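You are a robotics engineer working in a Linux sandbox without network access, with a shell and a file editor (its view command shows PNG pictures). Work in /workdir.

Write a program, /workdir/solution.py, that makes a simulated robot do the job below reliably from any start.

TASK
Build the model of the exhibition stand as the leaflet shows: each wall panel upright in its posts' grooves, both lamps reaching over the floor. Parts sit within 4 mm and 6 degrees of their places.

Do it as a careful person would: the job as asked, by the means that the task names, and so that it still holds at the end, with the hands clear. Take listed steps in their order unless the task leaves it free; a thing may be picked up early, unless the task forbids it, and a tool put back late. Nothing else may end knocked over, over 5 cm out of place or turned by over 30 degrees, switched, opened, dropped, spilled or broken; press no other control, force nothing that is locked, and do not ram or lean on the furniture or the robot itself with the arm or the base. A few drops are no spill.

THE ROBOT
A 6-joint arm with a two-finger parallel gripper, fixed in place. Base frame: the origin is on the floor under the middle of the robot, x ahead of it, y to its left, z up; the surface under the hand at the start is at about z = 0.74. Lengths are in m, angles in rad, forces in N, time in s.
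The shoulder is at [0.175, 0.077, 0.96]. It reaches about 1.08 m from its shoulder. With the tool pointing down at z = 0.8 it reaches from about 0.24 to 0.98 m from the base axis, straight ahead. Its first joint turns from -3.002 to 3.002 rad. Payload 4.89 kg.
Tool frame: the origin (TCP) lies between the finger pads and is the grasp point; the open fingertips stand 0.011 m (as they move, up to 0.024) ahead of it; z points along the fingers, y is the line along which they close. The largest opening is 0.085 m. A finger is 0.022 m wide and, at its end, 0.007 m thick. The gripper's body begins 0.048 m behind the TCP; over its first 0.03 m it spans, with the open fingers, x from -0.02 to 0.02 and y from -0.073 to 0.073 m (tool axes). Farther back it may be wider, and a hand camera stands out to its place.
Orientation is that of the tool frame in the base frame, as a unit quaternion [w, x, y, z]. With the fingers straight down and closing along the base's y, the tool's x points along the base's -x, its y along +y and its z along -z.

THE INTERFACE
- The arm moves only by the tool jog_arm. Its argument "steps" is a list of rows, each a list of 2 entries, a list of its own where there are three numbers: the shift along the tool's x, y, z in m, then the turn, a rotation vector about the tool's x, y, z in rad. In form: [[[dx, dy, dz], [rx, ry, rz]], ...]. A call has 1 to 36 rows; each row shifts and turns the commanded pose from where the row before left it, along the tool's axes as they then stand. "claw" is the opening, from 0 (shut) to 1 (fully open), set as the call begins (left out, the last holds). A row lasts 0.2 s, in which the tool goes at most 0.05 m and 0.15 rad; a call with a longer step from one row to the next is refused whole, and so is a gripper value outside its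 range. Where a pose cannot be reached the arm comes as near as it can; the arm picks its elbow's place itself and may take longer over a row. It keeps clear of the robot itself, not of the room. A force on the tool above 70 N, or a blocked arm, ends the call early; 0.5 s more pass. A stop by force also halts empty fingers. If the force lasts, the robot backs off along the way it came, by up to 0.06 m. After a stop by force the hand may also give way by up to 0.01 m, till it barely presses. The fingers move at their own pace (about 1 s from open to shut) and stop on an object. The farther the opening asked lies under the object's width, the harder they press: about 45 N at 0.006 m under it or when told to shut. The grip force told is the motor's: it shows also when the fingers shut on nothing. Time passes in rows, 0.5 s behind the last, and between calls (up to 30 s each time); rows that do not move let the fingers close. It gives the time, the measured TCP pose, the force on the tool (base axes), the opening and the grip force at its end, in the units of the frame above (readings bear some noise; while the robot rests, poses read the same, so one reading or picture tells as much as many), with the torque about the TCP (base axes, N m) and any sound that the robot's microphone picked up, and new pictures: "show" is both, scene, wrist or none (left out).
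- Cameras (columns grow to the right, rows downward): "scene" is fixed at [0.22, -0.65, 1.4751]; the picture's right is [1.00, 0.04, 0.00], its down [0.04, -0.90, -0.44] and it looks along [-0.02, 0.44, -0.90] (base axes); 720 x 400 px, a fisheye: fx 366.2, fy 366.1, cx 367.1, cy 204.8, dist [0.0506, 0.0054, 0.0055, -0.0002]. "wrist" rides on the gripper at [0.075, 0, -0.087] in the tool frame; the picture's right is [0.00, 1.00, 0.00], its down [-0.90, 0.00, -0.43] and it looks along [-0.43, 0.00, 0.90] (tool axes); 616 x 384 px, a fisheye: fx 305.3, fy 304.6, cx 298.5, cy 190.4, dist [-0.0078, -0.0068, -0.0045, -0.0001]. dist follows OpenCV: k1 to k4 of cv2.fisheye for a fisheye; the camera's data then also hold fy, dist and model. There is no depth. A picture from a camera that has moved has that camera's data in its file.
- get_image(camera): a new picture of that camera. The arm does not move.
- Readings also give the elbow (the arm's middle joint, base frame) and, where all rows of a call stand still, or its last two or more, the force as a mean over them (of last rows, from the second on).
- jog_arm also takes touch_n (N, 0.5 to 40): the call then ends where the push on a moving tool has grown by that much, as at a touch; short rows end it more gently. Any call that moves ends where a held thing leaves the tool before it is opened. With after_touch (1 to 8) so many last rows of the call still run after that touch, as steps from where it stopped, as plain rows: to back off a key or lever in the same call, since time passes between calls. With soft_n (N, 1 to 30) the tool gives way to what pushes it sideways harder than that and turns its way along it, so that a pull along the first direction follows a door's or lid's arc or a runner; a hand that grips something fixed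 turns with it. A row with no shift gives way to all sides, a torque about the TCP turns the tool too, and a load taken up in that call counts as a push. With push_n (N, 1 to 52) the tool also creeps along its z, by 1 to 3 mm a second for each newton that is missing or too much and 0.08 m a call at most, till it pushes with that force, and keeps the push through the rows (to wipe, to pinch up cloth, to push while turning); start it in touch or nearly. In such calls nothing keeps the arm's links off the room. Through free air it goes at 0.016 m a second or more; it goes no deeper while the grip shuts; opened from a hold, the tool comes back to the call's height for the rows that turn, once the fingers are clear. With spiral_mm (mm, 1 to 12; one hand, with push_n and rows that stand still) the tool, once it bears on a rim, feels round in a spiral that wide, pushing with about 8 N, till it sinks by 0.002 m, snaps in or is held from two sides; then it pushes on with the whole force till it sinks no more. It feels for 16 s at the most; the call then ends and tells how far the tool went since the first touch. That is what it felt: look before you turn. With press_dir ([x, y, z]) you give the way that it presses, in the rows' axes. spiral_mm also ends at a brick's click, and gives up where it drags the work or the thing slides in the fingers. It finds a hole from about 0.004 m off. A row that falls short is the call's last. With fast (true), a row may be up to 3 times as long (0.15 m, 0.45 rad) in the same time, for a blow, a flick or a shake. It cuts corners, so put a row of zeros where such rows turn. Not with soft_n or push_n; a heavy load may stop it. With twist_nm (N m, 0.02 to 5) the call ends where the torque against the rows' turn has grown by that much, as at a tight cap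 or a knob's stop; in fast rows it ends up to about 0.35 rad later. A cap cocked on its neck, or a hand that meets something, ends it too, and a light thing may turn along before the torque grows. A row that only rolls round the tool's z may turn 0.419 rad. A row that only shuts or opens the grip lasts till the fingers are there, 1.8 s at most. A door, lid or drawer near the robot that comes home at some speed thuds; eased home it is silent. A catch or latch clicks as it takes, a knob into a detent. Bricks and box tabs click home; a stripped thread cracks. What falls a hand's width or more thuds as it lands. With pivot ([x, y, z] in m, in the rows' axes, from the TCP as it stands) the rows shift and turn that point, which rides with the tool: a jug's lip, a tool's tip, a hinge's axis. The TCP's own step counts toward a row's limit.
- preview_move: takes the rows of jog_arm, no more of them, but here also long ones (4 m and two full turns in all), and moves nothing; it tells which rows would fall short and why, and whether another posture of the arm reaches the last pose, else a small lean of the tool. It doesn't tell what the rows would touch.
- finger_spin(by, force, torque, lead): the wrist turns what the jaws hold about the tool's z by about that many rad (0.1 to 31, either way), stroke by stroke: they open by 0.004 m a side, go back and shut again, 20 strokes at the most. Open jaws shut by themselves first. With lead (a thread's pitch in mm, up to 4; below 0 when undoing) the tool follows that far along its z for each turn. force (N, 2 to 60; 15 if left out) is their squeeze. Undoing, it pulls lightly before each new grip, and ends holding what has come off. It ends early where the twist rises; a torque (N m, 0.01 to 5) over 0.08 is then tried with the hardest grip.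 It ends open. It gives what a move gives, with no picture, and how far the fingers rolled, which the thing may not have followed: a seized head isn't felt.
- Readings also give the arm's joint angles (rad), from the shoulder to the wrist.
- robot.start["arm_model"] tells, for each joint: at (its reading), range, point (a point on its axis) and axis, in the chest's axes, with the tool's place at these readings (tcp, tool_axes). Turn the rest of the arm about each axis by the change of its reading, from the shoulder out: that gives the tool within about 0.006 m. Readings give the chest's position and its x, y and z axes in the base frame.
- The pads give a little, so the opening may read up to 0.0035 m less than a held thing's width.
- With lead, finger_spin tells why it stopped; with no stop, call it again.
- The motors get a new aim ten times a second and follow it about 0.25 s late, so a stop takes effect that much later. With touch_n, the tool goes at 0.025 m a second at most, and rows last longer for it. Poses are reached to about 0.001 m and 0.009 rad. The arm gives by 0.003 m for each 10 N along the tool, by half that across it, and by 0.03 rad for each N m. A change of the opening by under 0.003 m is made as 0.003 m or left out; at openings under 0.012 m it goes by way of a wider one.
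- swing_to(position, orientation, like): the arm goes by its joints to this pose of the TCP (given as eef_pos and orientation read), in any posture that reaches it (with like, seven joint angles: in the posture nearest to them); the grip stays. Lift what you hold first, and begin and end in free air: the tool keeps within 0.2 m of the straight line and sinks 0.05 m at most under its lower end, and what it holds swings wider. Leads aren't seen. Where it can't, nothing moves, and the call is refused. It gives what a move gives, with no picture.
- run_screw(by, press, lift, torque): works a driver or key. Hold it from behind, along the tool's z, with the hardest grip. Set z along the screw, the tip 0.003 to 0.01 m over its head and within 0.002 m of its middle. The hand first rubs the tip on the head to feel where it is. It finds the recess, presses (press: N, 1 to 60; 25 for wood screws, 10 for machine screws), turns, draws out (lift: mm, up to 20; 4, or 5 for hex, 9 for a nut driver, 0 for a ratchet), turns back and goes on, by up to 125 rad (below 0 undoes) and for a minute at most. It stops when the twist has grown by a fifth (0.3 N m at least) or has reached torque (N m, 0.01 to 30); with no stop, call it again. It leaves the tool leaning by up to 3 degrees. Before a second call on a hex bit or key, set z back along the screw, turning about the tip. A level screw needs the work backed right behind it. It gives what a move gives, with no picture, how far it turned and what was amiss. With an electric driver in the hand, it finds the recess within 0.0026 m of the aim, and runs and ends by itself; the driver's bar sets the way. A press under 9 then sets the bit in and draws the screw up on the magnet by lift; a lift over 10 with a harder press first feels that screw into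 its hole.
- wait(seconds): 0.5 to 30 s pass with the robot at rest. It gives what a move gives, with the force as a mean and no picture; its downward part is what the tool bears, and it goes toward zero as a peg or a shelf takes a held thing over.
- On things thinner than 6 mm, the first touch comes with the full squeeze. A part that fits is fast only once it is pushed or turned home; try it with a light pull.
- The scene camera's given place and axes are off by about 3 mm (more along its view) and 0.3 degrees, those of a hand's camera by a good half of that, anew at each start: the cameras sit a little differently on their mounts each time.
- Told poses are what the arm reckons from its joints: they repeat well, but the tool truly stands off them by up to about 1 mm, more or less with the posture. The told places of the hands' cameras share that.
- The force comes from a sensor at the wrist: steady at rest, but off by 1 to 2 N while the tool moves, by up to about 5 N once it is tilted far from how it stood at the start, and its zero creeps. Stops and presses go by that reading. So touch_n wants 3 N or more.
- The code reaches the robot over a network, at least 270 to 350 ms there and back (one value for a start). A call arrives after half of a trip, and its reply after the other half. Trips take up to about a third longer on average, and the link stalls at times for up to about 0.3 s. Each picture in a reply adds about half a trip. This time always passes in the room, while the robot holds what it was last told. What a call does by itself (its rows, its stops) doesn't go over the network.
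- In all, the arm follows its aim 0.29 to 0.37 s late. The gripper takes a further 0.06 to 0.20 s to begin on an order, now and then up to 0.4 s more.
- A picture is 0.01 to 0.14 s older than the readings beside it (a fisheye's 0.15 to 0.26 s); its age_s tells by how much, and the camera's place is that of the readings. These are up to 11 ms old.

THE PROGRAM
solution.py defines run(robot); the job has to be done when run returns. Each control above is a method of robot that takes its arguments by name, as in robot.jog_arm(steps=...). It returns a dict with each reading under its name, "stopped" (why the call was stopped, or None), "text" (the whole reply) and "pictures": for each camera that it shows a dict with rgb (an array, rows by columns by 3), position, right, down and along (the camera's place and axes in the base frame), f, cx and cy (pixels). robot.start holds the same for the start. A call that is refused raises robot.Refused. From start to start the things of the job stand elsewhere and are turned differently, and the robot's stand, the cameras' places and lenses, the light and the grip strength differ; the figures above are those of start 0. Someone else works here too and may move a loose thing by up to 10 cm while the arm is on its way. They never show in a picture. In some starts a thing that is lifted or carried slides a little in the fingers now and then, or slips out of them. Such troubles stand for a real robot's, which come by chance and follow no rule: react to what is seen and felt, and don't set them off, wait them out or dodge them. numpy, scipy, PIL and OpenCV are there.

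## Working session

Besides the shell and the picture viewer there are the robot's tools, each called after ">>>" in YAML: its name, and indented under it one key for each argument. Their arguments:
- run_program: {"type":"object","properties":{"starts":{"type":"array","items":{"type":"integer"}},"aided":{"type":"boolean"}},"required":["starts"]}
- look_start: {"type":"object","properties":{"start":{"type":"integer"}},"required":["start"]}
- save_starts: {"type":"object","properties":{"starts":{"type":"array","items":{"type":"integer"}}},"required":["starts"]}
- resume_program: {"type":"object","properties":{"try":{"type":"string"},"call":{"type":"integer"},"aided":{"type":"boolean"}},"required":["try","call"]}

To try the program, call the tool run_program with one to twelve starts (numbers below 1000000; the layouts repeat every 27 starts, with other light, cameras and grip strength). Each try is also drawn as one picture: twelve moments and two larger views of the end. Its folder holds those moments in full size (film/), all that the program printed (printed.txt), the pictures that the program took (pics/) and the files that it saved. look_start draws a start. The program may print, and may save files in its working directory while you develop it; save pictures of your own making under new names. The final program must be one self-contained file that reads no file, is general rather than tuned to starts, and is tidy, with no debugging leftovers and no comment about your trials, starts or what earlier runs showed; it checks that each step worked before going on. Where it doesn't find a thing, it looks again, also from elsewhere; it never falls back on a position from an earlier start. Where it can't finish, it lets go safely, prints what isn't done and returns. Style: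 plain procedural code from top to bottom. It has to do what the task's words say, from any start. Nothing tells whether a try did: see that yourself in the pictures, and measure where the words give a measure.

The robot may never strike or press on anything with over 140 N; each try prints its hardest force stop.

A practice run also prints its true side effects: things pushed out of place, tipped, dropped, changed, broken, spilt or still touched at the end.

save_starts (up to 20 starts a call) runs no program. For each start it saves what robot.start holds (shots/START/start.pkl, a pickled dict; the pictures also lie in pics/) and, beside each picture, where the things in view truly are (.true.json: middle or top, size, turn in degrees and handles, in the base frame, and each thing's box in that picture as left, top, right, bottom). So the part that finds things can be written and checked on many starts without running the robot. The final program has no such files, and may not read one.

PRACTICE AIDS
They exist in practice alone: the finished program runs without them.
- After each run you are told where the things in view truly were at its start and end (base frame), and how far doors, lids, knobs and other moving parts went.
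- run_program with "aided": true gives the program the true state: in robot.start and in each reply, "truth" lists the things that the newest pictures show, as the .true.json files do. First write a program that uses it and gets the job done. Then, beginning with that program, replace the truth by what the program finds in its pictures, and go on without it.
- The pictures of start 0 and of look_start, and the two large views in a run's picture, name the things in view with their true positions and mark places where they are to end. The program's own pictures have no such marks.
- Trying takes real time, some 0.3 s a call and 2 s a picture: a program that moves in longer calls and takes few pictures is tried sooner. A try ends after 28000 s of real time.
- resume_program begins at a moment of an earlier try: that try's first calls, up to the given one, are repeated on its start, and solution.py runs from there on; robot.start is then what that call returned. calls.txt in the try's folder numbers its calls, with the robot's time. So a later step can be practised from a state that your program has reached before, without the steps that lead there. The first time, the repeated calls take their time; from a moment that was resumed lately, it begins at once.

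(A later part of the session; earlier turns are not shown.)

```bash
cd /workdir; cat > dev/base.py <<'EOF'
import numpy as np, cv2, pickle, os, time
from scipy.spatial.transform import Rotation as Rot

def quat_R(q): return Rot.from_quat([q[1],q[2],q[3],q[0]]).as_matrix()
def R_quat(R):
    q=Rot.from_matrix(R).as_quat(); return [float(q[3]),float(q[0]),float(q[1]),float(q[2])]
def rz(a): return Rot.from_rotvec([0,0,a]).as_matrix()
def unit(v): v=np.asarray(v,float); return v/np.linalg.norm(v)
CAM_P=np.array([0.075,0,-0.087]); CAM_R=np.array([[0,1,0],[-0.9022,0,-0.4313],[-0.4313,0,0.9022]]).T
class S: pass
def note(r):
    if 'eef_pos' in r:
        S.p=np.array(r['eef_pos']); S.R=quat_R(r['orientation']); S.r=r
    return r
def rows_to(p0,R0,p1,R1,step=0.045,turn=0.14):
    rv=Rot.from_matrix(R0.T@R1).as_rotvec()
    n=max(1,int(np.ceil(max(np.linalg.norm(p1-p0)/step,np.linalg.norm(rv)/turn))))
    rows=[];R=R0
    for i in range(n):
        rows.append([(R.T@(p1-p0)/n).tolist(),(rv/n).tolist()]); R=R@Rot.from_rotvec(rv/n).as_matrix()
    return rows
def move(p,R,**k):
    rows=rows_to(S.p,S.R,np.array(p,float),R)
    while rows:
        r=note(S.robot.jog_arm(steps=rows[:36],**k)); rows=rows[36:]
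    print('move',np.round(p,4),'err',np.round((S.p-p)*1000,1),np.round(Rot.from_matrix(S.R@R.T).as_rotvec(),4),r['stopped'],r['time_s'],r['joint angles'])
    return r
def cam_pose(c,along,right):
    a=unit(along); r=unit(np.array(right)-a*np.dot(a,right)); d=np.cross(a,r)
    R=np.array([r,d,a]).T@CAM_R.T
    R=Rot.from_matrix(R).as_matrix()
    return np.array(c)-R@CAM_P,R
def snap(name):
    r=S.robot.get_image(camera='wrist')
    r['tool']=(S.p,S.R)
    pickle.dump(r,open(name+'.pkl','wb'))
    return r
EOF
cat dev/base.py > solution.py; cat >> solution.py <<'EOF'
def run(robot):
    S.robot=robot; note(robot.start)
    print(os.getcwd(), os.path.exists('/workdir/dev/base.py'), os.cpu_count())
    print([a for a in dir(robot) if a[0]!='_'])
    B=rz(np.radians(-135)); u,v,z=B.T
    def P(a,b,c): return B@np.array([a,b,c])
    p,R=cam_pose(P(0,0.5,1.2),v*0.5-z,-u)
    r=move(p,R); print(r['text']); r=snap('a0'); print(r['text'],r.keys())
    p,R=cam_pose(P(0,0.55,1.05),v-z*0.6,-u)
    move(p,R); snap('a1')
    p,R=cam_pose(P(0.1,0.55,1.05),v-z*0.6,-u)
    move(p,R); snap('a2')
    p,R=cam_pose(P(0,0.586,1.05),-z,-u)
    move(p,R); snap('a3')
    p,R=cam_pose(P(0.28,0.586,1.15),-z,-u)
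    move(p,R); snap('a4')
    p,R=cam_pose(P(-0.3,0.55,1.15),-z,-u)
    move(p,R); snap('a5')
    r=robot.preview_move(steps=[[[0.5,0,0],[0,0,0]],[[-1.5,0,0],[0,0,0]]]); print(r)
EOF
```

```text
(no output)
```

>>> run_program:
  starts: [0]
  aided: true

```text
start 0: the program ran to its end; ended at 19 s after 13 calls; force stops 0; side effects: none; picture: runs/004_start0/film.png
truly, at the start (base frame, m): model floor middle [0.42, -0.409, 0.754], turned -149.0 degrees; grooved post middle [0.237, -0.562, 0.821], turned -135.0 degrees; grooved post middle [0.202, -0.597, 0.821], turned -135.0 degrees; grooved post middle [0.272, -0.597, 0.821], turned -135.0 degrees; grooved post middle [0.237, -0.633, 0.821], turned -135.0 degrees; grooved post middle [0.308, -0.633, 0.821], turned -135.0 degrees; grooved post middle [0.272, -0.668, 0.821], turned -135.0 degrees; white wall panel middle [0.553, -0.1, 0.804], turned -135.0 degrees; orange wall panel middle [0.595, -0.143, 0.804], turned -135.0 degrees; teal wall panel middle [0.638, -0.185, 0.804], turned -135.0 degrees; purple wall panel middle [0.678, -0.225, 0.804], turned -135.0 degrees; model counter middle [0.052, -0.652, 0.766], turned 25.0 degrees; model plinth middle [0.391, -0.717, 0.765], turned 29.0 degrees; model tower middle [0.181, -0.492, 0.778], turned 121.0 degrees; model table middle [0.216, -0.75, 0.769], turned 48.0 degrees; fascia beam middle [0.231, -0.306, 0.751], turned -131.0 degrees
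truly, at the end (base frame, m): model floor middle [0.42, -0.409, 0.754], turned -149.0 degrees; grooved post middle [0.237, -0.562, 0.821], turned -135.0 degrees; grooved post middle [0.202, -0.597, 0.821], turned -135.0 degrees; grooved post middle [0.272, -0.597, 0.821], turned -135.0 degrees; grooved post middle [0.237, -0.633, 0.821], turned -135.0 degrees; grooved post middle [0.308, -0.633, 0.821], turned -135.0 degrees; grooved post middle [0.272, -0.668, 0.821], turned -135.0 degrees; white wall panel middle [0.553, -0.1, 0.804], turned -135.0 degrees; orange wall panel middle [0.595, -0.143, 0.804], turned -135.0 degrees; teal wall panel middle [0.638, -0.185, 0.804], turned -135.0 degrees; purple wall panel middle [0.678, -0.225, 0.804], turned -135.0 degrees; model counter middle [0.052, -0.652, 0.766], turned 25.0 degrees; model plinth middle [0.391, -0.717, 0.765], turned 29.0 degrees; model tower middle [0.181, -0.492, 0.778], turned 121.0 degrees; model table middle [0.216, -0.75, 0.769], turned 48.0 degrees; fascia beam middle [0.231, -0.306, 0.751], turned -131.0 degrees
w 2: joint 3 at its end (1 is at the shoulder); short by 0.776 m and 0.0 rad; no clear posture reaches the last pose from here)', 'truth': [{'name': 'model floor', 'centre': [0.42, -0.409, 0.754], 'size': [0.32, 0.23, 0.028], 'yaw': -149.0, 'tilt': 0, 'foot_top_z': [0.74, 0.768]}, {'name': 'grooved post', 'centre': [0.237, -0.562, 0.821], 'size': [0.016, 0.016, 0.154], 'yaw': -135.0, 'tilt': 0, 'foot_top_z': [0.744, 0.898]}, {'name': 'grooved post', 'centre': [0.202, -0.597, 0.821], 'size': [0.016, 0.016, 0.154], 'yaw': -135.0, 'tilt': 0, 'foot_top_z': [0.744, 0.898]}, {'name': 'grooved post', 'centre': [0.272, -0.597, 0.821], 'size': [0.016, 0.016, 0.154], 'yaw': -135.0, 'tilt': 0,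 'foot_top_z': [0.744, 0.898]}, {'name': 'grooved post', 'centre': [0.237, -0.633, 0.821], 'size': [0.016, 0.016, 0.154], 'yaw': -135.0, 'tilt': 0, 'foot_top_z': [0.744, 0.898]}, {'name': 'grooved post', 'centre': [0.308, -0.633, 0.821], 'size': [0.016, 0.016, 0.154], 'yaw': -135.0, 'tilt': 0, 'foot_top_z': [0.744, 0.898]}, {'name': 'grooved post', 'centre': [0.272, -0.668, 0.821], 'size': [0.016, 0.016, 0.154], 'yaw': -135.0, 'tilt': 0, 'foot_top_z': [0.744, 0.898]}, {'name': 'white wall panel', 'centre': [0.553, -0.1, 0.804], 'size': [0.083, 0.003, 0.12], 'yaw': -135.0, 'tilt': 2, 'foot_top_z': [0.744, 0.864]}, {'name': 'orange wall panel', 'centre': [0.595, -0.143, 0.804], 'size': [0.083, 0.003, 0.12], 'yaw': -135.0, 'tilt': 2, 'foot_top_z': [0.744, 0.864]}, {'name': 'teal wall panel', 'centre': [0.638, -0.185, 0.804], 'size': [0.083, 0.003, 0.12], 'yaw': -135.0, 'tilt': 2, 'foot_top_z': [0.744, 0.864]}, {'name': 'purple wall panel', 'centre': [0.678, -0.225, 0.804], 'size': [0.175, 0.003, 0.12], 'yaw': -135.0, 'tilt': 2, 'foot_top_z': [0.744, 0.864]}, {'name': 'model counter', 'centre': [0.052, -0.652, 0.766], 'size': [0.064, 0.028, 0.053], 'yaw': 25.0, 'tilt': 0, 'foot_top_z': [0.74, 0.793]}, {'name': 'model plinth', 'centre': [0.391, -0.717, 0.765], 'size': [0.022, 0.022, 0.051], 'yaw': 29.0, 'tilt': 0, 'foot_top_z': [0.74, 0.791]}, {'name': 'model tower', 'centre': [0.181, -0.492, 0.778], 'size': [0.028, 0.028, 0.076], 'yaw': 121.0, 'tilt': 0, 'foot_top_z': [0.74, 0.816]}, {'name': 'model table', 'centre': [0.216, -0.75, 0.769], 'size': [0.034, 0.034, 0.058], 'yaw': 48.0, 'tilt': 0, 'foot_top_z': [0.74, 0.798]}, {'name': 'fascia beam', 'centre': [0.231, -0.306, 0.751], 'size': [0.299, 0.023, 0.022], 'yaw': -131.0, 'tilt': 0, 'foot_top_z': [0.74, 0.762]}], 'pictures':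 {}}
```

```bash
cd /workdir; ls -R runs/004_start0 | head -60; cut -c1-400 runs/004_start0/printed.txt; cat runs/004_start0/calls.txt | cut -c1-200
```

```text
runs/004_start0:
a0.pkl
a1.pkl
a2.pkl
a3.pkl
a4.pkl
a5.pkl
calls.txt
film
film.png
pics
printed.txt
solution.py

runs/004_start0/film:
00_0s.png
01_0s.png
02_7s.png
03_7s.png
04_7s.png
05_13s.png
06_13s.png
07_18s.png
08_18s.png
09_18s.png
10_19s.png
11_19s.png

runs/004_start0/pics:
000_scene.json
000_scene.png
000_wrist.json
000_wrist.png
002_wrist.json
002_wrist.png
004_wrist.json
004_wrist.png
007_wrist.json
007_wrist.png
009_wrist.json
009_wrist.png
012_wrist.json
012_wrist.png
015_wrist.json
015_wrist.png
/workdir/runs/004_start0 True 2
['Refused', 'start']
move [ 0.4077 -0.4077  1.1143] err [ 0.2 -0.3  0.3] [ 0.0027 -0.0007 -0.0005] None 2.1 [-1.121, 0.056, 0.0, 1.59, 1.662, 1.562, -0.337]
time_s: 2.1
eef_pos: [0.4079, -0.408, 1.1146]
orientation: [0.008, 0.383, 0.924, -0.002]
contact_force: [0.2, -0.1, -0.2]
ft_torque: [0.01, 0.02, 0.0]
grip_width: 0.0853
finger_force: 0.0
joint angles: [-1.121, 0.056, 0.0, 1.59, 1.662, 1.562, -0.337]
elbow: [0.0771, -0.018, 1.3839]
joints allow a turn about the tool's z of: [3.316, -2.618]
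chest position: [0.0, -0.0001, 0.96]
chest axes: [[1.0, 0.0, 0.0], [0.0, 1.0, 0.0], [0.0, 0.0, 1.0]]
taken dict_keys(['stopped', 'text', 'taken', 'truth', 'pictures', 'tool'])
move [ 0.4671 -0.4671  1.0188] err [ 0.  -0.  -0.1] [-0.0025  0.0084 -0.0004] None 4.6 [-1.148, 0.127, 0.0, 2.018, 2.695, 1.379, -0.312]
move [ 0.3964 -0.5378  1.0188] err [-0.2  0.5 -0.5] [-0.0009 -0.0012  0.0031] None 6.8 [-1.342, 0.159, 0.0, 1.974, 2.644, 1.272, -0.48]
move [ 0.4357 -0.4357  0.9392] err [ 0.1 -0.2  0.4] [-0.0011 -0.0049  0.0006] None 9.9 [-1.047, 0.504, 0.0, 1.408, 1.485, 1.679, -0.241]
move [ 0.2377 -0.6337  1.0392] err [-0.3  0.3 -0.6] [ 0.0023 -0.0058 -0.0028] None 12.8 [-1.41, 0.639, 0.0, 0.951, 1.22, 1.82, -0.578]
move [ 0.6224 -0.1981  1.0392] err [-0.5 -0.5 -2. ] [-0.0035  0.0008 -0.0008] None 17.9 [-0.599, 0.483, 0.0, 1.183, 1.229, 1.494, 0.169]
{'stopped': None, 'text': 'would fall short: row 2 (row 2: joint 3 at its end (1 is at the shoulder); short by 0.776 m and 0.0 rad; no clear posture reaches the last pose from here)', 'would fall short': 'row 2 (row 2: joint 3 at its end (1 is at the shoulder); short by 0.776 m and 0.0 rad; no clear posture reaches the last pose from here)', 'truth': [{'name': 'model floor', 'centre': [0.42, -0.40
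1 2.1 s jog_arm
2 2.4 s get_image
3 4.6 s jog_arm
4 5.0 s get_image
5 6.8 s jog_arm
6 7.1 s get_image
7 9.9 s jog_arm
8 10.2 s get_image
9 12.8 s jog_arm
10 13.2 s get_image
11 17.9 s jog_arm
12 18.2 s get_image
13 18.7 s preview_move
```

```bash
cd /workdir; python3 -c "
import pickle, cv2, numpy as np
ims=[pickle.load(open(f'runs/004_start0/a{i}.pkl','rb'))['pictures']['wrist']['rgb'][:,:,::-1] for i in range(6)]
ims=[i[::-1,::-1] for i in ims]
cv2.imwrite('dev/m.png',np.vstack([np.hstack(ims[i:i+2]) for i in (0,2,4)]))
"
```

```text
(no output)
```

View /workdir/dev/m.png

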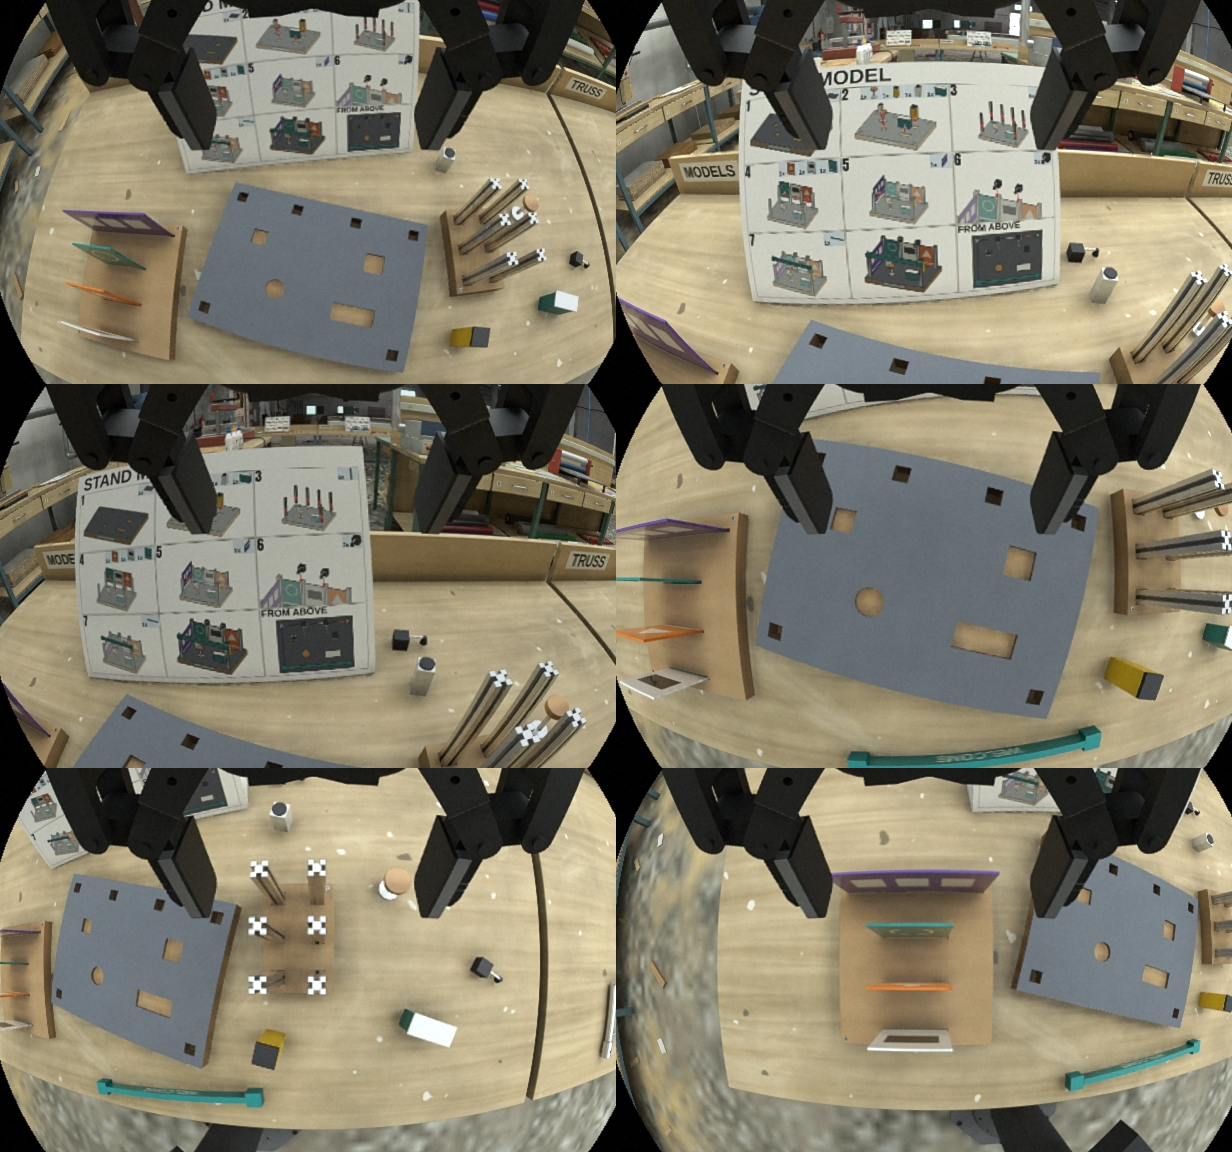

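```bash
cd /workdir; cat > dev/cam.py <<'EOF'
import numpy as np, cv2, pickle
def load(f):
    r=pickle.load(open(f,'rb')); return r['pictures']['wrist']
def axes(c): return np.array([c['right'],c['down'],c['along']])
def project(c,P):
    q=(np.asarray(P,float)-c['position'])@axes(c).T
    r=np.hypot(q[...,0],q[...,1])+1e-12; th=np.arctan2(r,q[...,2]); k=c['dist']; t2=th*th
    td=th*(1+t2*(k[0]+t2*(k[1]+t2*(k[2]+t2*k[3]))))
    return np.stack([c['cx']+c['f']*td*q[...,0]/r,c['cy']+c['fy']*td*q[...,1]/r],-1)
def rays(c,px):
    px=np.asarray(px,float); x=(px[...,0]-c['cx'])/c['f']; y=(px[...,1]-c['cy'])/c['fy']
    td=np.hypot(x,y)+1e-12; th=td.copy(); k=c['dist']
    for i in range(8):
        t2=th*th; th=td/(1+t2*(k[0]+t2*(k[1]+t2*(k[2]+t2*k[3]))))
    s=np.sin(th)/td
    return np.stack([x*s,y*s,np.cos(th)],-1)@axes(c)
def tri(obs):
    A=np.zeros((3,3));b=np.zeros(3)
    for c,px in obs:
        d=rays(c,px); M=np.eye(3)-np.outer(d,d); A+=M; b+=M@c['position']
    return np.linalg.solve(A,b)
def onz(c,px,z):
    d=rays(c,px); return c['position']+d*((z-c['position'][2])/d[...,2])[...,None]
def rect(c,o,ex,ey,w,h,res,interp=cv2.INTER_CUBIC):
    xs=(np.arange(int(w/res))+.5)*res-w/2; ys=(np.arange(int(h/res))+.5)*res-h/2
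    P=np.array(o)+xs[None,:,None]*np.array(ex)+ys[:,None,None]*np.array(ey)
    m=project(c,P).astype(np.float32)
    return cv2.remap(c['rgb'],m[...,0],m[...,1],interp)
def rz(a): 
    c,s=np.cos(a),np.sin(a); return np.array([[c,-s,0],[s,c,0],[0,0,1]])
def save(im,f='/workdir/dev/m.png'): cv2.imwrite(f,np.ascontiguousarray(im[:,:,::-1]))
EOF
cd dev; python3 -c "
from cam import *
c=[load(f'../runs/004_start0/a{i}.pkl') for i in range(6)]
def f(x,y): return (615-x%616,383-y%384)
B=rz(np.radians(-135))
for o in ([(1,752,303),(2,90,679),(0,186,172)],[(1,1058,286),(2,375,673),(0,413,152)],[(1,1056,63),(2,363,445)]):
    print(B.T@tri([(c[i],f(x,y)) for i,x,y in o]))
"
```

```text
[-0.25204073  0.77656243  0.72922161]
[0.17994211 0.81963442 0.73569484]
[0.15512076 0.92546184 1.0136021 ]
```

```bash
cd /workdir; cat dev/base.py > solution.py; cat >> solution.py <<'EOF'
def run(robot):
    S.robot=robot; note(robot.start)
    B=rz(np.radians(-135)); u,v,z=B.T
    def P(a,b,c): return B@np.array([a,b,c])
    BL=P(-0.245,0.775,0.74); ex=unit(P(0.432,0.043,0)); n0=np.cross(z,ex); ey=unit(z*0.278+n0*0.105); n=np.cross(ey,ex)
    p,R=cam_pose(P(0,0.55,1.05),v-z*0.6,-u); move(p,R)
    for j in range(3):
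        for i in (range(3) if j%2==0 else (2,1,0)):
            c=BL+ex*(0.07+0.14*i)+ey*(0.225-0.09*j)
            a=unit(n-0.2*z*(1+j*0.5))
            p,R=cam_pose(c-a*0.165-ey*(-0.01),a,-ex)
            move(p,R); robot.wait(seconds=0.5); snap(f'l{j}{i}')
EOF
```

```text
(no output)
```

>>> run_program:
  starts: [0]

```text
start 0: the program ran to its end; ended at 37 s after 28 calls; force stops 0; side effects: none; picture: runs/005_start0/film.png
truly, at the start (base frame, m): model floor middle [0.42, -0.409, 0.754], turned -149.0 degrees; grooved post middle [0.237, -0.562, 0.821], turned -135.0 degrees; grooved post middle [0.202, -0.597, 0.821], turned -135.0 degrees; grooved post middle [0.272, -0.597, 0.821], turned -135.0 degrees; grooved post middle [0.237, -0.633, 0.821], turned -135.0 degrees; grooved post middle [0.308, -0.633, 0.821], turned -135.0 degrees; grooved post middle [0.272, -0.668, 0.821], turned -135.0 degrees; white wall panel middle [0.553, -0.1, 0.804], turned -135.0 degrees; orange wall panel middle [0.595, -0.143, 0.804], turned -135.0 degrees; teal wall panel middle [0.638, -0.185, 0.804], turned -135.0 degrees; purple wall panel middle [0.678, -0.225, 0.804], turned -135.0 degrees; model counter middle [0.052, -0.652, 0.766], turned 25.0 degrees; model plinth middle [0.391, -0.717, 0.765], turned 29.0 degrees; model tower middle [0.181, -0.492, 0.778], turned 121.0 degrees; model table middle [0.216, -0.75, 0.769], turned 48.0 degrees; fascia beam middle [0.231, -0.306, 0.751], turned -131.0 degrees
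truly, at the end (base frame, m): model floor middle [0.42, -0.409, 0.754], turned -149.0 degrees; grooved post middle [0.237, -0.562, 0.821], turned -135.0 degrees; grooved post middle [0.202, -0.597, 0.821], turned -135.0 degrees; grooved post middle [0.272, -0.597, 0.821], turned -135.0 degrees; grooved post middle [0.237, -0.633, 0.821], turned -135.0 degrees; grooved post middle [0.308, -0.633, 0.821], turned -135.0 degrees; grooved post middle [0.272, -0.668, 0.821], turned -135.0 degrees; white wall panel middle [0.553, -0.1, 0.804], turned -135.0 degrees; orange wall panel middle [0.595, -0.143, 0.804], turned -135.0 degrees; teal wall panel middle [0.638, -0.185, 0.804], turned -135.0 degrees; purple wall panel middle [0.678, -0.225, 0.804], turned -135.0 degrees; model counter middle [0.052, -0.652, 0.766], turned 25.0 degrees; model plinth middle [0.391, -0.717, 0.765], turned 29.0 degrees; model tower middle [0.181, -0.492, 0.778], turned 121.0 degrees; model table middle [0.216, -0.75, 0.769], turned 48.0 degrees; fascia beam middle [0.231, -0.306, 0.751], turned -131.0 degrees
move [ 0.4671 -0.4671  1.0188] err [-0.3 -0.3  0.4] [ 0.0014 -0.0022  0.0019] None 2.4 [-1.152, 0.126, 0.0, 2.019, 2.698, 1.37, -0.311]
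move [ 0.7169 -0.4617  1.0134] err [ 0.8  0.3 -1.1] [ 0.0043  0.0048 -0.0022] None 4.6 [-0.798, 0.538, 0.0, 1.47, 2.59, 1.51, -0.091]
move [ 0.6282 -0.57    1.0134] err [-0.6 -0.3  0.5] [-0.0042 -0.0002 -0.0012] None 8.3 [-1.007, 0.536, 0.0, 1.47, 2.576, 1.398, -0.271]
move [ 0.5395 -0.6783  1.0134] err [ 1.5 -0.4  0. ] [-0.0036  0.0016 -0.0014] None 12.9 [-1.196, 0.599, 0.0, 1.358, 2.491, 1.299, -0.436]
move [ 0.5181 -0.6608  0.9314] err [ 0.3 -0.1  0. ] [ 0.0021 -0.0048  0.0079] None 17.1 [-1.21, 0.637, 0.0, 1.482, 2.574, 1.312, -0.471]
move [ 0.6068 -0.5525  0.9314] err [-0.2 -0.7 -0.1] [ 0.0005  0.0019 -0.0013] None 20.9 [-1.014, 0.581, 0.0, 1.587, 2.658, 1.414, -0.288]
move [ 0.6955 -0.4442  0.9314] err [ 0.8  0.3 -0.2] [-0.0004  0.0037 -0.0045] None 24.6 [-0.799, 0.581, 0.0, 1.592, 2.684, 1.52, -0.096]
move [ 0.6739 -0.4265  0.8489] err [-0.   0.2  0.1] [-0.0016 -0.009  -0.0018] None 27.9 [-0.805, 0.653, 0.0, 1.696, 2.8, 1.517, -0.103]
move [ 0.5852 -0.5348  0.8489] err [ 0.4 -0.2  0. ] [-0.0022  0.0005  0.0059] None 31.6 [-1.021, 0.653, 0.0, 1.682, 2.761, 1.428, -0.311]
move [ 0.4965 -0.6431  0.8489] err [-0.3  0.   0.3] [ 0.0044  0.0022 -0.0009] None 35.2 [-1.216, 0.702, 0.0, 1.574, 2.663, 1.353, -0.485]
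```

```bash
cd /workdir/dev; python3 -c "
from cam import *
def unit(v): return v/np.linalg.norm(v)
B=rz(np.radians(-135)); z=np.array([0,0,1.])
P=lambda a,b,c:B@np.array([a,b,c])
BL=P(-0.245,0.775,0.74); ex=unit(P(0.432,0.043,0)); n0=np.cross(z,ex); ey=unit(z*0.278+n0*0.105)
rows=[]
for j in range(3):
    r=[]
    for i in range(3):
        c=load(f'../runs/005_start0/l{j}{i}.pkl')
        r.append(rect(c,BL+ex*(0.07+0.14*i)+ey*(0.225-0.09*j),ex,-ey,0.17,0.12,0.00028))
    rows.append(np.hstack(r))
save(np.vstack(rows))
"
```

```text
(no output)
```

View /workdir/dev/m.png

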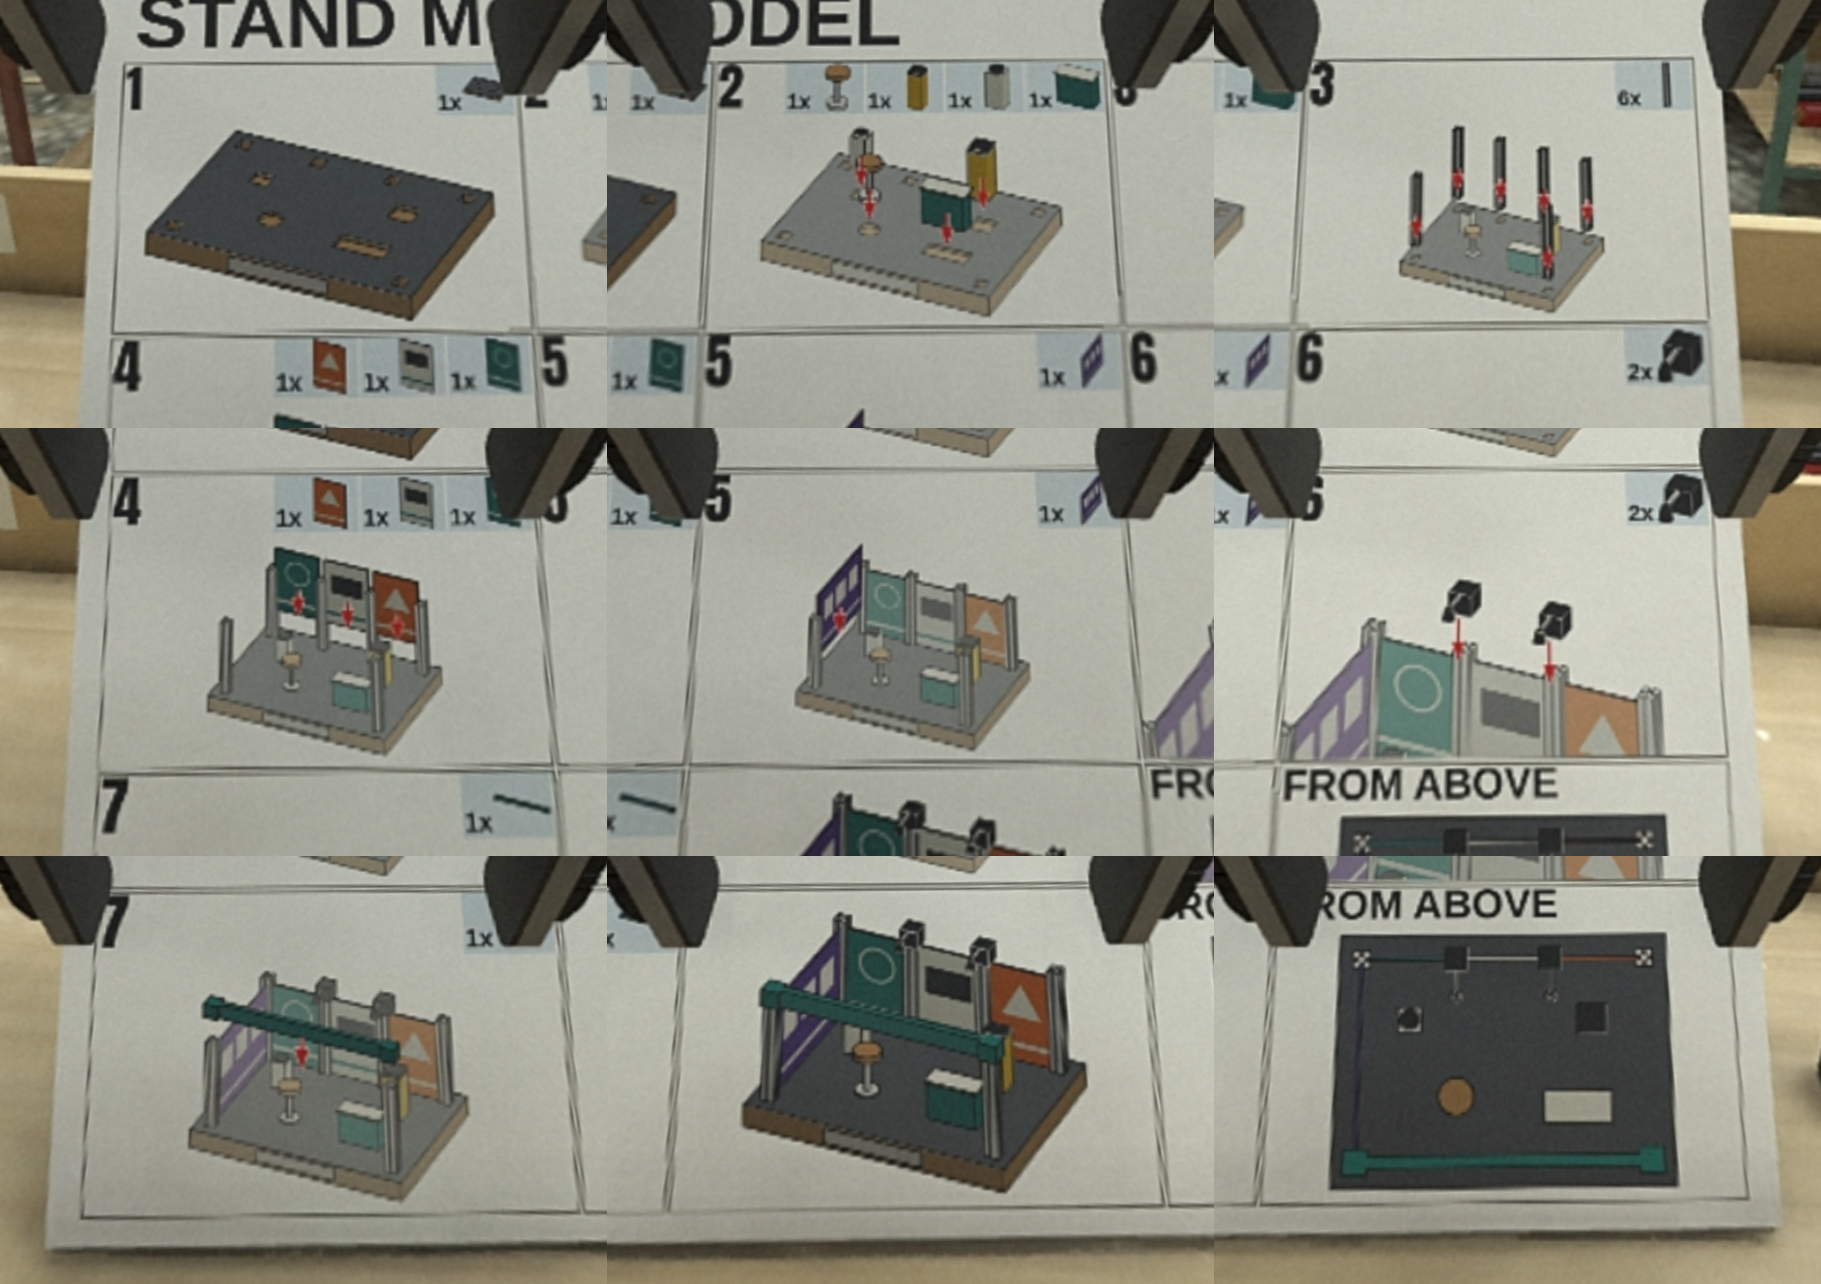

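```bash
cd /workdir/dev; python3 -c "
from cam import *
c=[load(f'../runs/004_start0/a{i}.pkl') for i in range(6)]
def f(x,y): return (615-x%616,383-y%384)
B=rz(np.radians(-135))
for i,x,y in [(2,401,640),(1,1076,252),(4,481,968),(0,576,259)]:
    print(B.T@onz(c[i],f(x,y),0.752))
"
cd /workdir; cat dev/base.py > solution.py; cat >> solution.py <<'EOF'
def run(robot):
    S.robot=robot; note(robot.start)
    B=rz(np.radians(-135)); u,v,z=B.T
    def P(a,b,c): return B@np.array([a,b,c])
    def look(name,t,az,el,d,up=None):
        h=B@np.array([np.cos(np.radians(az)),np.sin(np.radians(az)),0])
        a=h*np.cos(np.radians(el))-z*np.sin(np.radians(el))
        p,R=cam_pose(t-a*d,a,np.cross(z,h))
        if up:
            move(np.array([S.p[0],S.p[1],up]),S.R); move(np.array([p[0],p[1],up]),R)
        move(p,R); robot.wait(seconds=0.5); snap(name)
    F=lambda a,b,c: P(-0.008,0.586,0)+B@rz(np.radians(-14))@np.array([a,b,c])
    look('f0',F(0,0,0.768),76,65,0.24)
    look('f1',F(-0.09,0.05,0.768),76,65,0.16)
    look('f2',F(0.06,0.05,0.768),76,65,0.16)
    look('f3',F(0.06,-0.05,0.768),76,65,0.16)
    look('f4',F(-0.09,-0.05,0.768),76,65,0.16)
    look('f5',F(0,-0.115,0.76),76,35,0.2)
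    look('b0',P(0.053,0.38,0.76),94,75,0.17)
    look('b1',P(-0.085,0.37,0.76),94,65,0.15)
    look('b2',P(-0.085,0.37,0.75),94,25,0.15)
    look('p0',P(-0.32,0.462,0.81),90,35,0.2,up=1.0)
    look('p1',P(-0.32,0.55,0.86),90,80,0.18,up=1.0)
    look('p2',P(-0.32,0.55,0.81),160,45,0.25,up=1.0)
    look('p3',P(-0.32,0.62,0.81),220,55,0.25,up=1.0)
    look('q0',P(0.23,0.565,0.898),90,85,0.14,up=1.0)
    look('q1',P(0.255,0.565,0.82),90,35,0.22,up=1.0)
    look('t0',P(0.22,0.476,0.78),90,35,0.18)
    look('c0',P(0.424,0.498,0.77),90,35,0.17,up=1.0)
    look('c1',P(0.424,0.498,0.77),160,45,0.17,up=0.95)
    look('m0',P(0.49,0.575,0.75),90,65,0.14,up=0.95)
    look('m1',P(0.49,0.575,0.75),60,35,0.15,up=0.95)
    look('m2',P(0.49,0.575,0.75),160,40,0.15,up=0.95)
    look('d0',P(0.378,0.683,0.77),130,40,0.17,up=1.0)
    look('n0',P(0.231,0.783,0.77),130,50,0.18,up=1.0)
EOF
```

```text
[0.22215333 0.86840015 0.752     ]
[0.22226522 0.86955327 0.752     ]
[0.51794747 0.57626499 0.752     ]
[0.51699386 0.57773218 0.752     ]
```

```bash
cd /workdir; sed -i 's/P(0.49,0.575,0.75)/P(0.52,0.575,0.75)/' solution.py
```

```text
(no output)
```

>>> run_program:
  starts: [0]

```text
start 0: the program ran to its end; ended at 129 s after 95 calls; force stops 0; side effects: none; picture: runs/006_start0/film.png
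truly, at the start (base frame, m): model floor middle [0.42, -0.409, 0.754], turned -149.0 degrees; grooved post middle [0.237, -0.562, 0.821], turned -135.0 degrees; grooved post middle [0.202, -0.597, 0.821], turned -135.0 degrees; grooved post middle [0.272, -0.597, 0.821], turned -135.0 degrees; grooved post middle [0.237, -0.633, 0.821], turned -135.0 degrees; grooved post middle [0.308, -0.633, 0.821], turned -135.0 degrees; grooved post middle [0.272, -0.668, 0.821], turned -135.0 degrees; white wall panel middle [0.553, -0.1, 0.804], turned -135.0 degrees; orange wall panel middle [0.595, -0.143, 0.804], turned -135.0 degrees; teal wall panel middle [0.638, -0.185, 0.804], turned -135.0 degrees; purple wall panel middle [0.678, -0.225, 0.804], turned -135.0 degrees; model counter middle [0.052, -0.652, 0.766], turned 25.0 degrees; model plinth middle [0.391, -0.717, 0.765], turned 29.0 degrees; model tower middle [0.181, -0.492, 0.778], turned 121.0 degrees; model table middle [0.216, -0.75, 0.769], turned 48.0 degrees; fascia beam middle [0.231, -0.306, 0.751], turned -131.0 degrees
truly, at the end (base frame, m): model floor middle [0.42, -0.409, 0.754], turned -149.0 degrees; grooved post middle [0.237, -0.562, 0.821], turned -135.0 degrees; grooved post middle [0.237, -0.633, 0.821], turned -135.0 degrees; grooved post middle [0.308, -0.633, 0.821], turned -135.0 degrees; grooved post middle [0.272, -0.668, 0.821], turned -135.0 degrees; white wall panel middle [0.553, -0.1, 0.804], turned -135.0 degrees; orange wall panel middle [0.595, -0.143, 0.804], turned -135.0 degrees; teal wall panel middle [0.638, -0.185, 0.804], turned -135.0 degrees; purple wall panel middle [0.678, -0.225, 0.804], turned -135.0 degrees; model counter middle [0.052, -0.652, 0.766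], turned 25.0 degrees; model plinth middle [0.391, -0.717, 0.765], turned 29.0 degrees; model tower middle [0.181, -0.492, 0.778], turned 121.0 degrees; model table middle [0.216, -0.75, 0.769], turned 48.0 degrees; fascia beam middle [0.231, -0.306, 0.751], turned -131.0 degrees; model lamp middle [0.445, -0.78, 0.751], turned -54.0 degrees; model lamp middle [0.026, -0.777, 0.751], turned -76.0 degrees
[-1.998, 0.187, 0.0, 1.963, 2.346, 1.093, -1.164]
move [ 0.0563 -0.5992  0.95  ] err [ 0.   0.2 17.8] [0. 0. 0.] None 93.1 [-1.998, 0.192, 0.0, 1.969, 2.356, 1.093, -1.164]
move [ 0.0337 -0.6606  0.95  ] err [22.6 61.5 17.8] [-0.0318 -0.1814 -1.2206] None 94.3 [-1.998, 0.192, 0.0, 1.969, 2.356, 1.093, -1.164]
move [ 0.0337 -0.6606  0.8331] err [ 22.6  61.5 134.7] [-0.0318 -0.1814 -1.2206] None 95.5 [-1.998, 0.192, 0.0, 1.969, 2.356, 1.093, -1.164]
move [ 0.0563 -0.5991  0.95  ] err [ 0.   0.  17.8] [0. 0. 0.] None 98.6 [-1.998, 0.192, 0.0, 1.969, 2.356, 1.093, -1.164]
move [ 0.0495 -0.7849  0.95  ] err [  5.9 160.3  15.1] [-0.3173 -0.319  -0.0033] None 99.8 [-1.953, 0.258, 0.0, 1.862, 2.3, 1.168, -1.127]
move [ 0.0495 -0.7849  0.7892] err [  6.  160.5 175.8] [-0.318  -0.3208 -0.0034] None 101.0 [-1.953, 0.258, 0.0, 1.864, 2.302, 1.166, -1.127]
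move [ 0.0555 -0.6244  0.95  ] err [ 0.  0. 15.] [0. 0. 0.] None 104.1 [-1.953, 0.258, 0.0, 1.864, 2.302, 1.166, -1.127]
move [ 0.0351 -0.76    0.95  ] err [ 20.4 135.6  15. ] [0.0644 0.0339 0.5207] None 105.3 [-1.953, 0.258, 0.0, 1.864, 2.302, 1.166, -1.127]
move [ 0.0351 -0.76    0.7972] err [ 20.4 135.6 167.8] [0.0644 0.0339 0.5207] None 106.5 [-1.953, 0.258, 0.0, 1.864, 2.302, 1.166, -1.127]
move [ 0.0555 -0.6244  0.95  ] err [ 0.  0. 15.] [0. 0. 0.] None 109.6 [-1.953, 0.258, 0.0, 1.864, 2.302, 1.166, -1.127]
move [ 0.0293 -0.7788  0.95  ] err [ 26.2 154.4  15. ] [-1.0000e-04 -1.6600e-02 -1.2245e+00] None 110.8 [-1.953, 0.258, 0.0, 1.864, 2.302, 1.166, -1.127]
move [ 0.0293 -0.7788  0.7983] err [ 26.2 154.4 166.7] [-1.0000e-04 -1.6600e-02 -1.2245e+00] None 112.0 [-1.953, 0.258, 0.0, 1.864, 2.302, 1.166, -1.127]
move [ 0.0555 -0.6244  1.    ] err [ 0.2 -0.4  0.4] [0. 0. 0.] None 115.1 [-1.953, 0.216, 0.0, 1.813, 2.211, 1.166, -1.127]
move [ 0.1898 -0.748   1.    ] err [ 0.4 -0.2 -0.3] [ 0.0032  0.0051 -0.0021] None 117.3 [-1.71, 0.614, 0.0, 1.171, 1.763, 1.15, -1.625]
move [ 0.1898 -0.748   0.8311] err [ 0.1 -1.  -0.2] [-0.0027  0.0034 -0.0034] None 119.1 [-1.712, 0.773, 0.0, 1.365, 2.119, 1.147, -1.627]
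move [ 0.1899 -0.749   1.    ] err [-0.6  0.5 -0.2] [-0.0019  0.002  -0.0004] None 122.8 [-1.712, 0.613, 0.0, 1.178, 1.772, 1.148, -1.627]
move [ 0.369  -0.7151  1.    ] err [-0.   0.8  1.1] [ 0.006  -0.0089  0.0054] None 125.0 [-1.415, 0.642, 0.0, 1.11, 1.808, 1.318, -1.326]
move [ 0.369  -0.7151  0.8424] err [-0.4 -0.6  0.3] [-0.0039 -0.0006  0.0061] None 126.8 [-1.414, 0.778, 0.0, 1.304, 2.147, 1.326, -1.325]
```

```bash
cd /workdir; awk '{print}' runs/006_start0/printed.txt | cut -c1-170 | sed -n 28,45p; cd dev; python3 -c "
from cam import *
n=['f0','f1','f2','f3','f4','f5','b0','b1','b2']
ims=[load(f'../runs/006_start0/{k}.pkl')['rgb'][::-1,::-1] for k in n]
save(np.vstack([np.hstack(ims[i:i+3]) for i in (0,3,6)]))
n=['p0','p1','p2','p3','q0','q1','t0','d0','n0']
ims=[load(f'../runs/006_start0/{k}.pkl')['rgb'][::-1,::-1] for k in n]
save(np.vstack([np.hstack(ims[i:i+3]) for i in (0,3,6)]),'m2.png')
"
```

```text
move [ 0.1532 -0.4643  0.8444] err [  3.9 -15.5  15.4] [-0.0035 -0.0034  0.0017] None 83.7 [-1.887, 0.166, 0.0, 2.426, 2.841, 1.114, -1.044]
move [ 0.1571 -0.4798  1.    ] err [-1.000e-01  1.000e-01 -1.362e+02] [0.0027 0.0015 0.001 ] None 86.8 [-1.885, 0.154, 0.0, 2.421, 2.824, 1.114, -1.044]
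move [ 0.0303 -0.6299  1.    ] err [ 25.9  30.6 -28.3] [ 0.0025 -0.0017 -0.0013] None 88.8 [-1.998, 0.187, 0.0, 1.962, 2.342, 1.093, -1.164]
move [ 0.0303 -0.6299  0.8286] err [ 26.   30.7 143. ] [ 0.0014  0.0009 -0.002 ] None 90.0 [-1.998, 0.187, 0.0, 1.963, 2.346, 1.093, -1.164]
move [ 0.0563 -0.5992  0.95  ] err [ 0.   0.2 17.8] [0. 0. 0.] None 93.1 [-1.998, 0.192, 0.0, 1.969, 2.356, 1.093, -1.164]
move [ 0.0337 -0.6606  0.95  ] err [22.6 61.5 17.8] [-0.0318 -0.1814 -1.2206] None 94.3 [-1.998, 0.192, 0.0, 1.969, 2.356, 1.093, -1.164]
move [ 0.0337 -0.6606  0.8331] err [ 22.6  61.5 134.7] [-0.0318 -0.1814 -1.2206] None 95.5 [-1.998, 0.192, 0.0, 1.969, 2.356, 1.093, -1.164]
move [ 0.0563 -0.5991  0.95  ] err [ 0.   0.  17.8] [0. 0. 0.] None 98.6 [-1.998, 0.192, 0.0, 1.969, 2.356, 1.093, -1.164]
move [ 0.0495 -0.7849  0.95  ] err [  5.9 160.3  15.1] [-0.3173 -0.319  -0.0033] None 99.8 [-1.953, 0.258, 0.0, 1.862, 2.3, 1.168, -1.127]
move [ 0.0495 -0.7849  0.7892] err [  6.  160.5 175.8] [-0.318  -0.3208 -0.0034] None 101.0 [-1.953, 0.258, 0.0, 1.864, 2.302, 1.166, -1.127]
move [ 0.0555 -0.6244  0.95  ] err [ 0.  0. 15.] [0. 0. 0.] None 104.1 [-1.953, 0.258, 0.0, 1.864, 2.302, 1.166, -1.127]
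move [ 0.0351 -0.76    0.95  ] err [ 20.4 135.6  15. ] [0.0644 0.0339 0.5207] None 105.3 [-1.953, 0.258, 0.0, 1.864, 2.302, 1.166, -1.127]
move [ 0.0351 -0.76    0.7972] err [ 20.4 135.6 167.8] [0.0644 0.0339 0.5207] None 106.5 [-1.953, 0.258, 0.0, 1.864, 2.302, 1.166, -1.127]
move [ 0.0555 -0.6244  0.95  ] err [ 0.  0. 15.] [0. 0. 0.] None 109.6 [-1.953, 0.258, 0.0, 1.864, 2.302, 1.166, -1.127]
move [ 0.0293 -0.7788  0.95  ] err [ 26.2 154.4  15. ] [-1.0000e-04 -1.6600e-02 -1.2245e+00] None 110.8 [-1.953, 0.258, 0.0, 1.864, 2.302, 1.166, -1.127]
move [ 0.0293 -0.7788  0.7983] err [ 26.2 154.4 166.7] [-1.0000e-04 -1.6600e-02 -1.2245e+00] None 112.0 [-1.953, 0.258, 0.0, 1.864, 2.302, 1.166, -1.127]
move [ 0.0555 -0.6244  1.    ] err [ 0.2 -0.4  0.4] [0. 0. 0.] None 115.1 [-1.953, 0.216, 0.0, 1.813, 2.211, 1.166, -1.127]
move [ 0.1898 -0.748   1.    ] err [ 0.4 -0.2 -0.3] [ 0.0032  0.0051 -0.0021] None 117.3 [-1.71, 0.614, 0.0, 1.171, 1.763, 1.15, -1.625]
```

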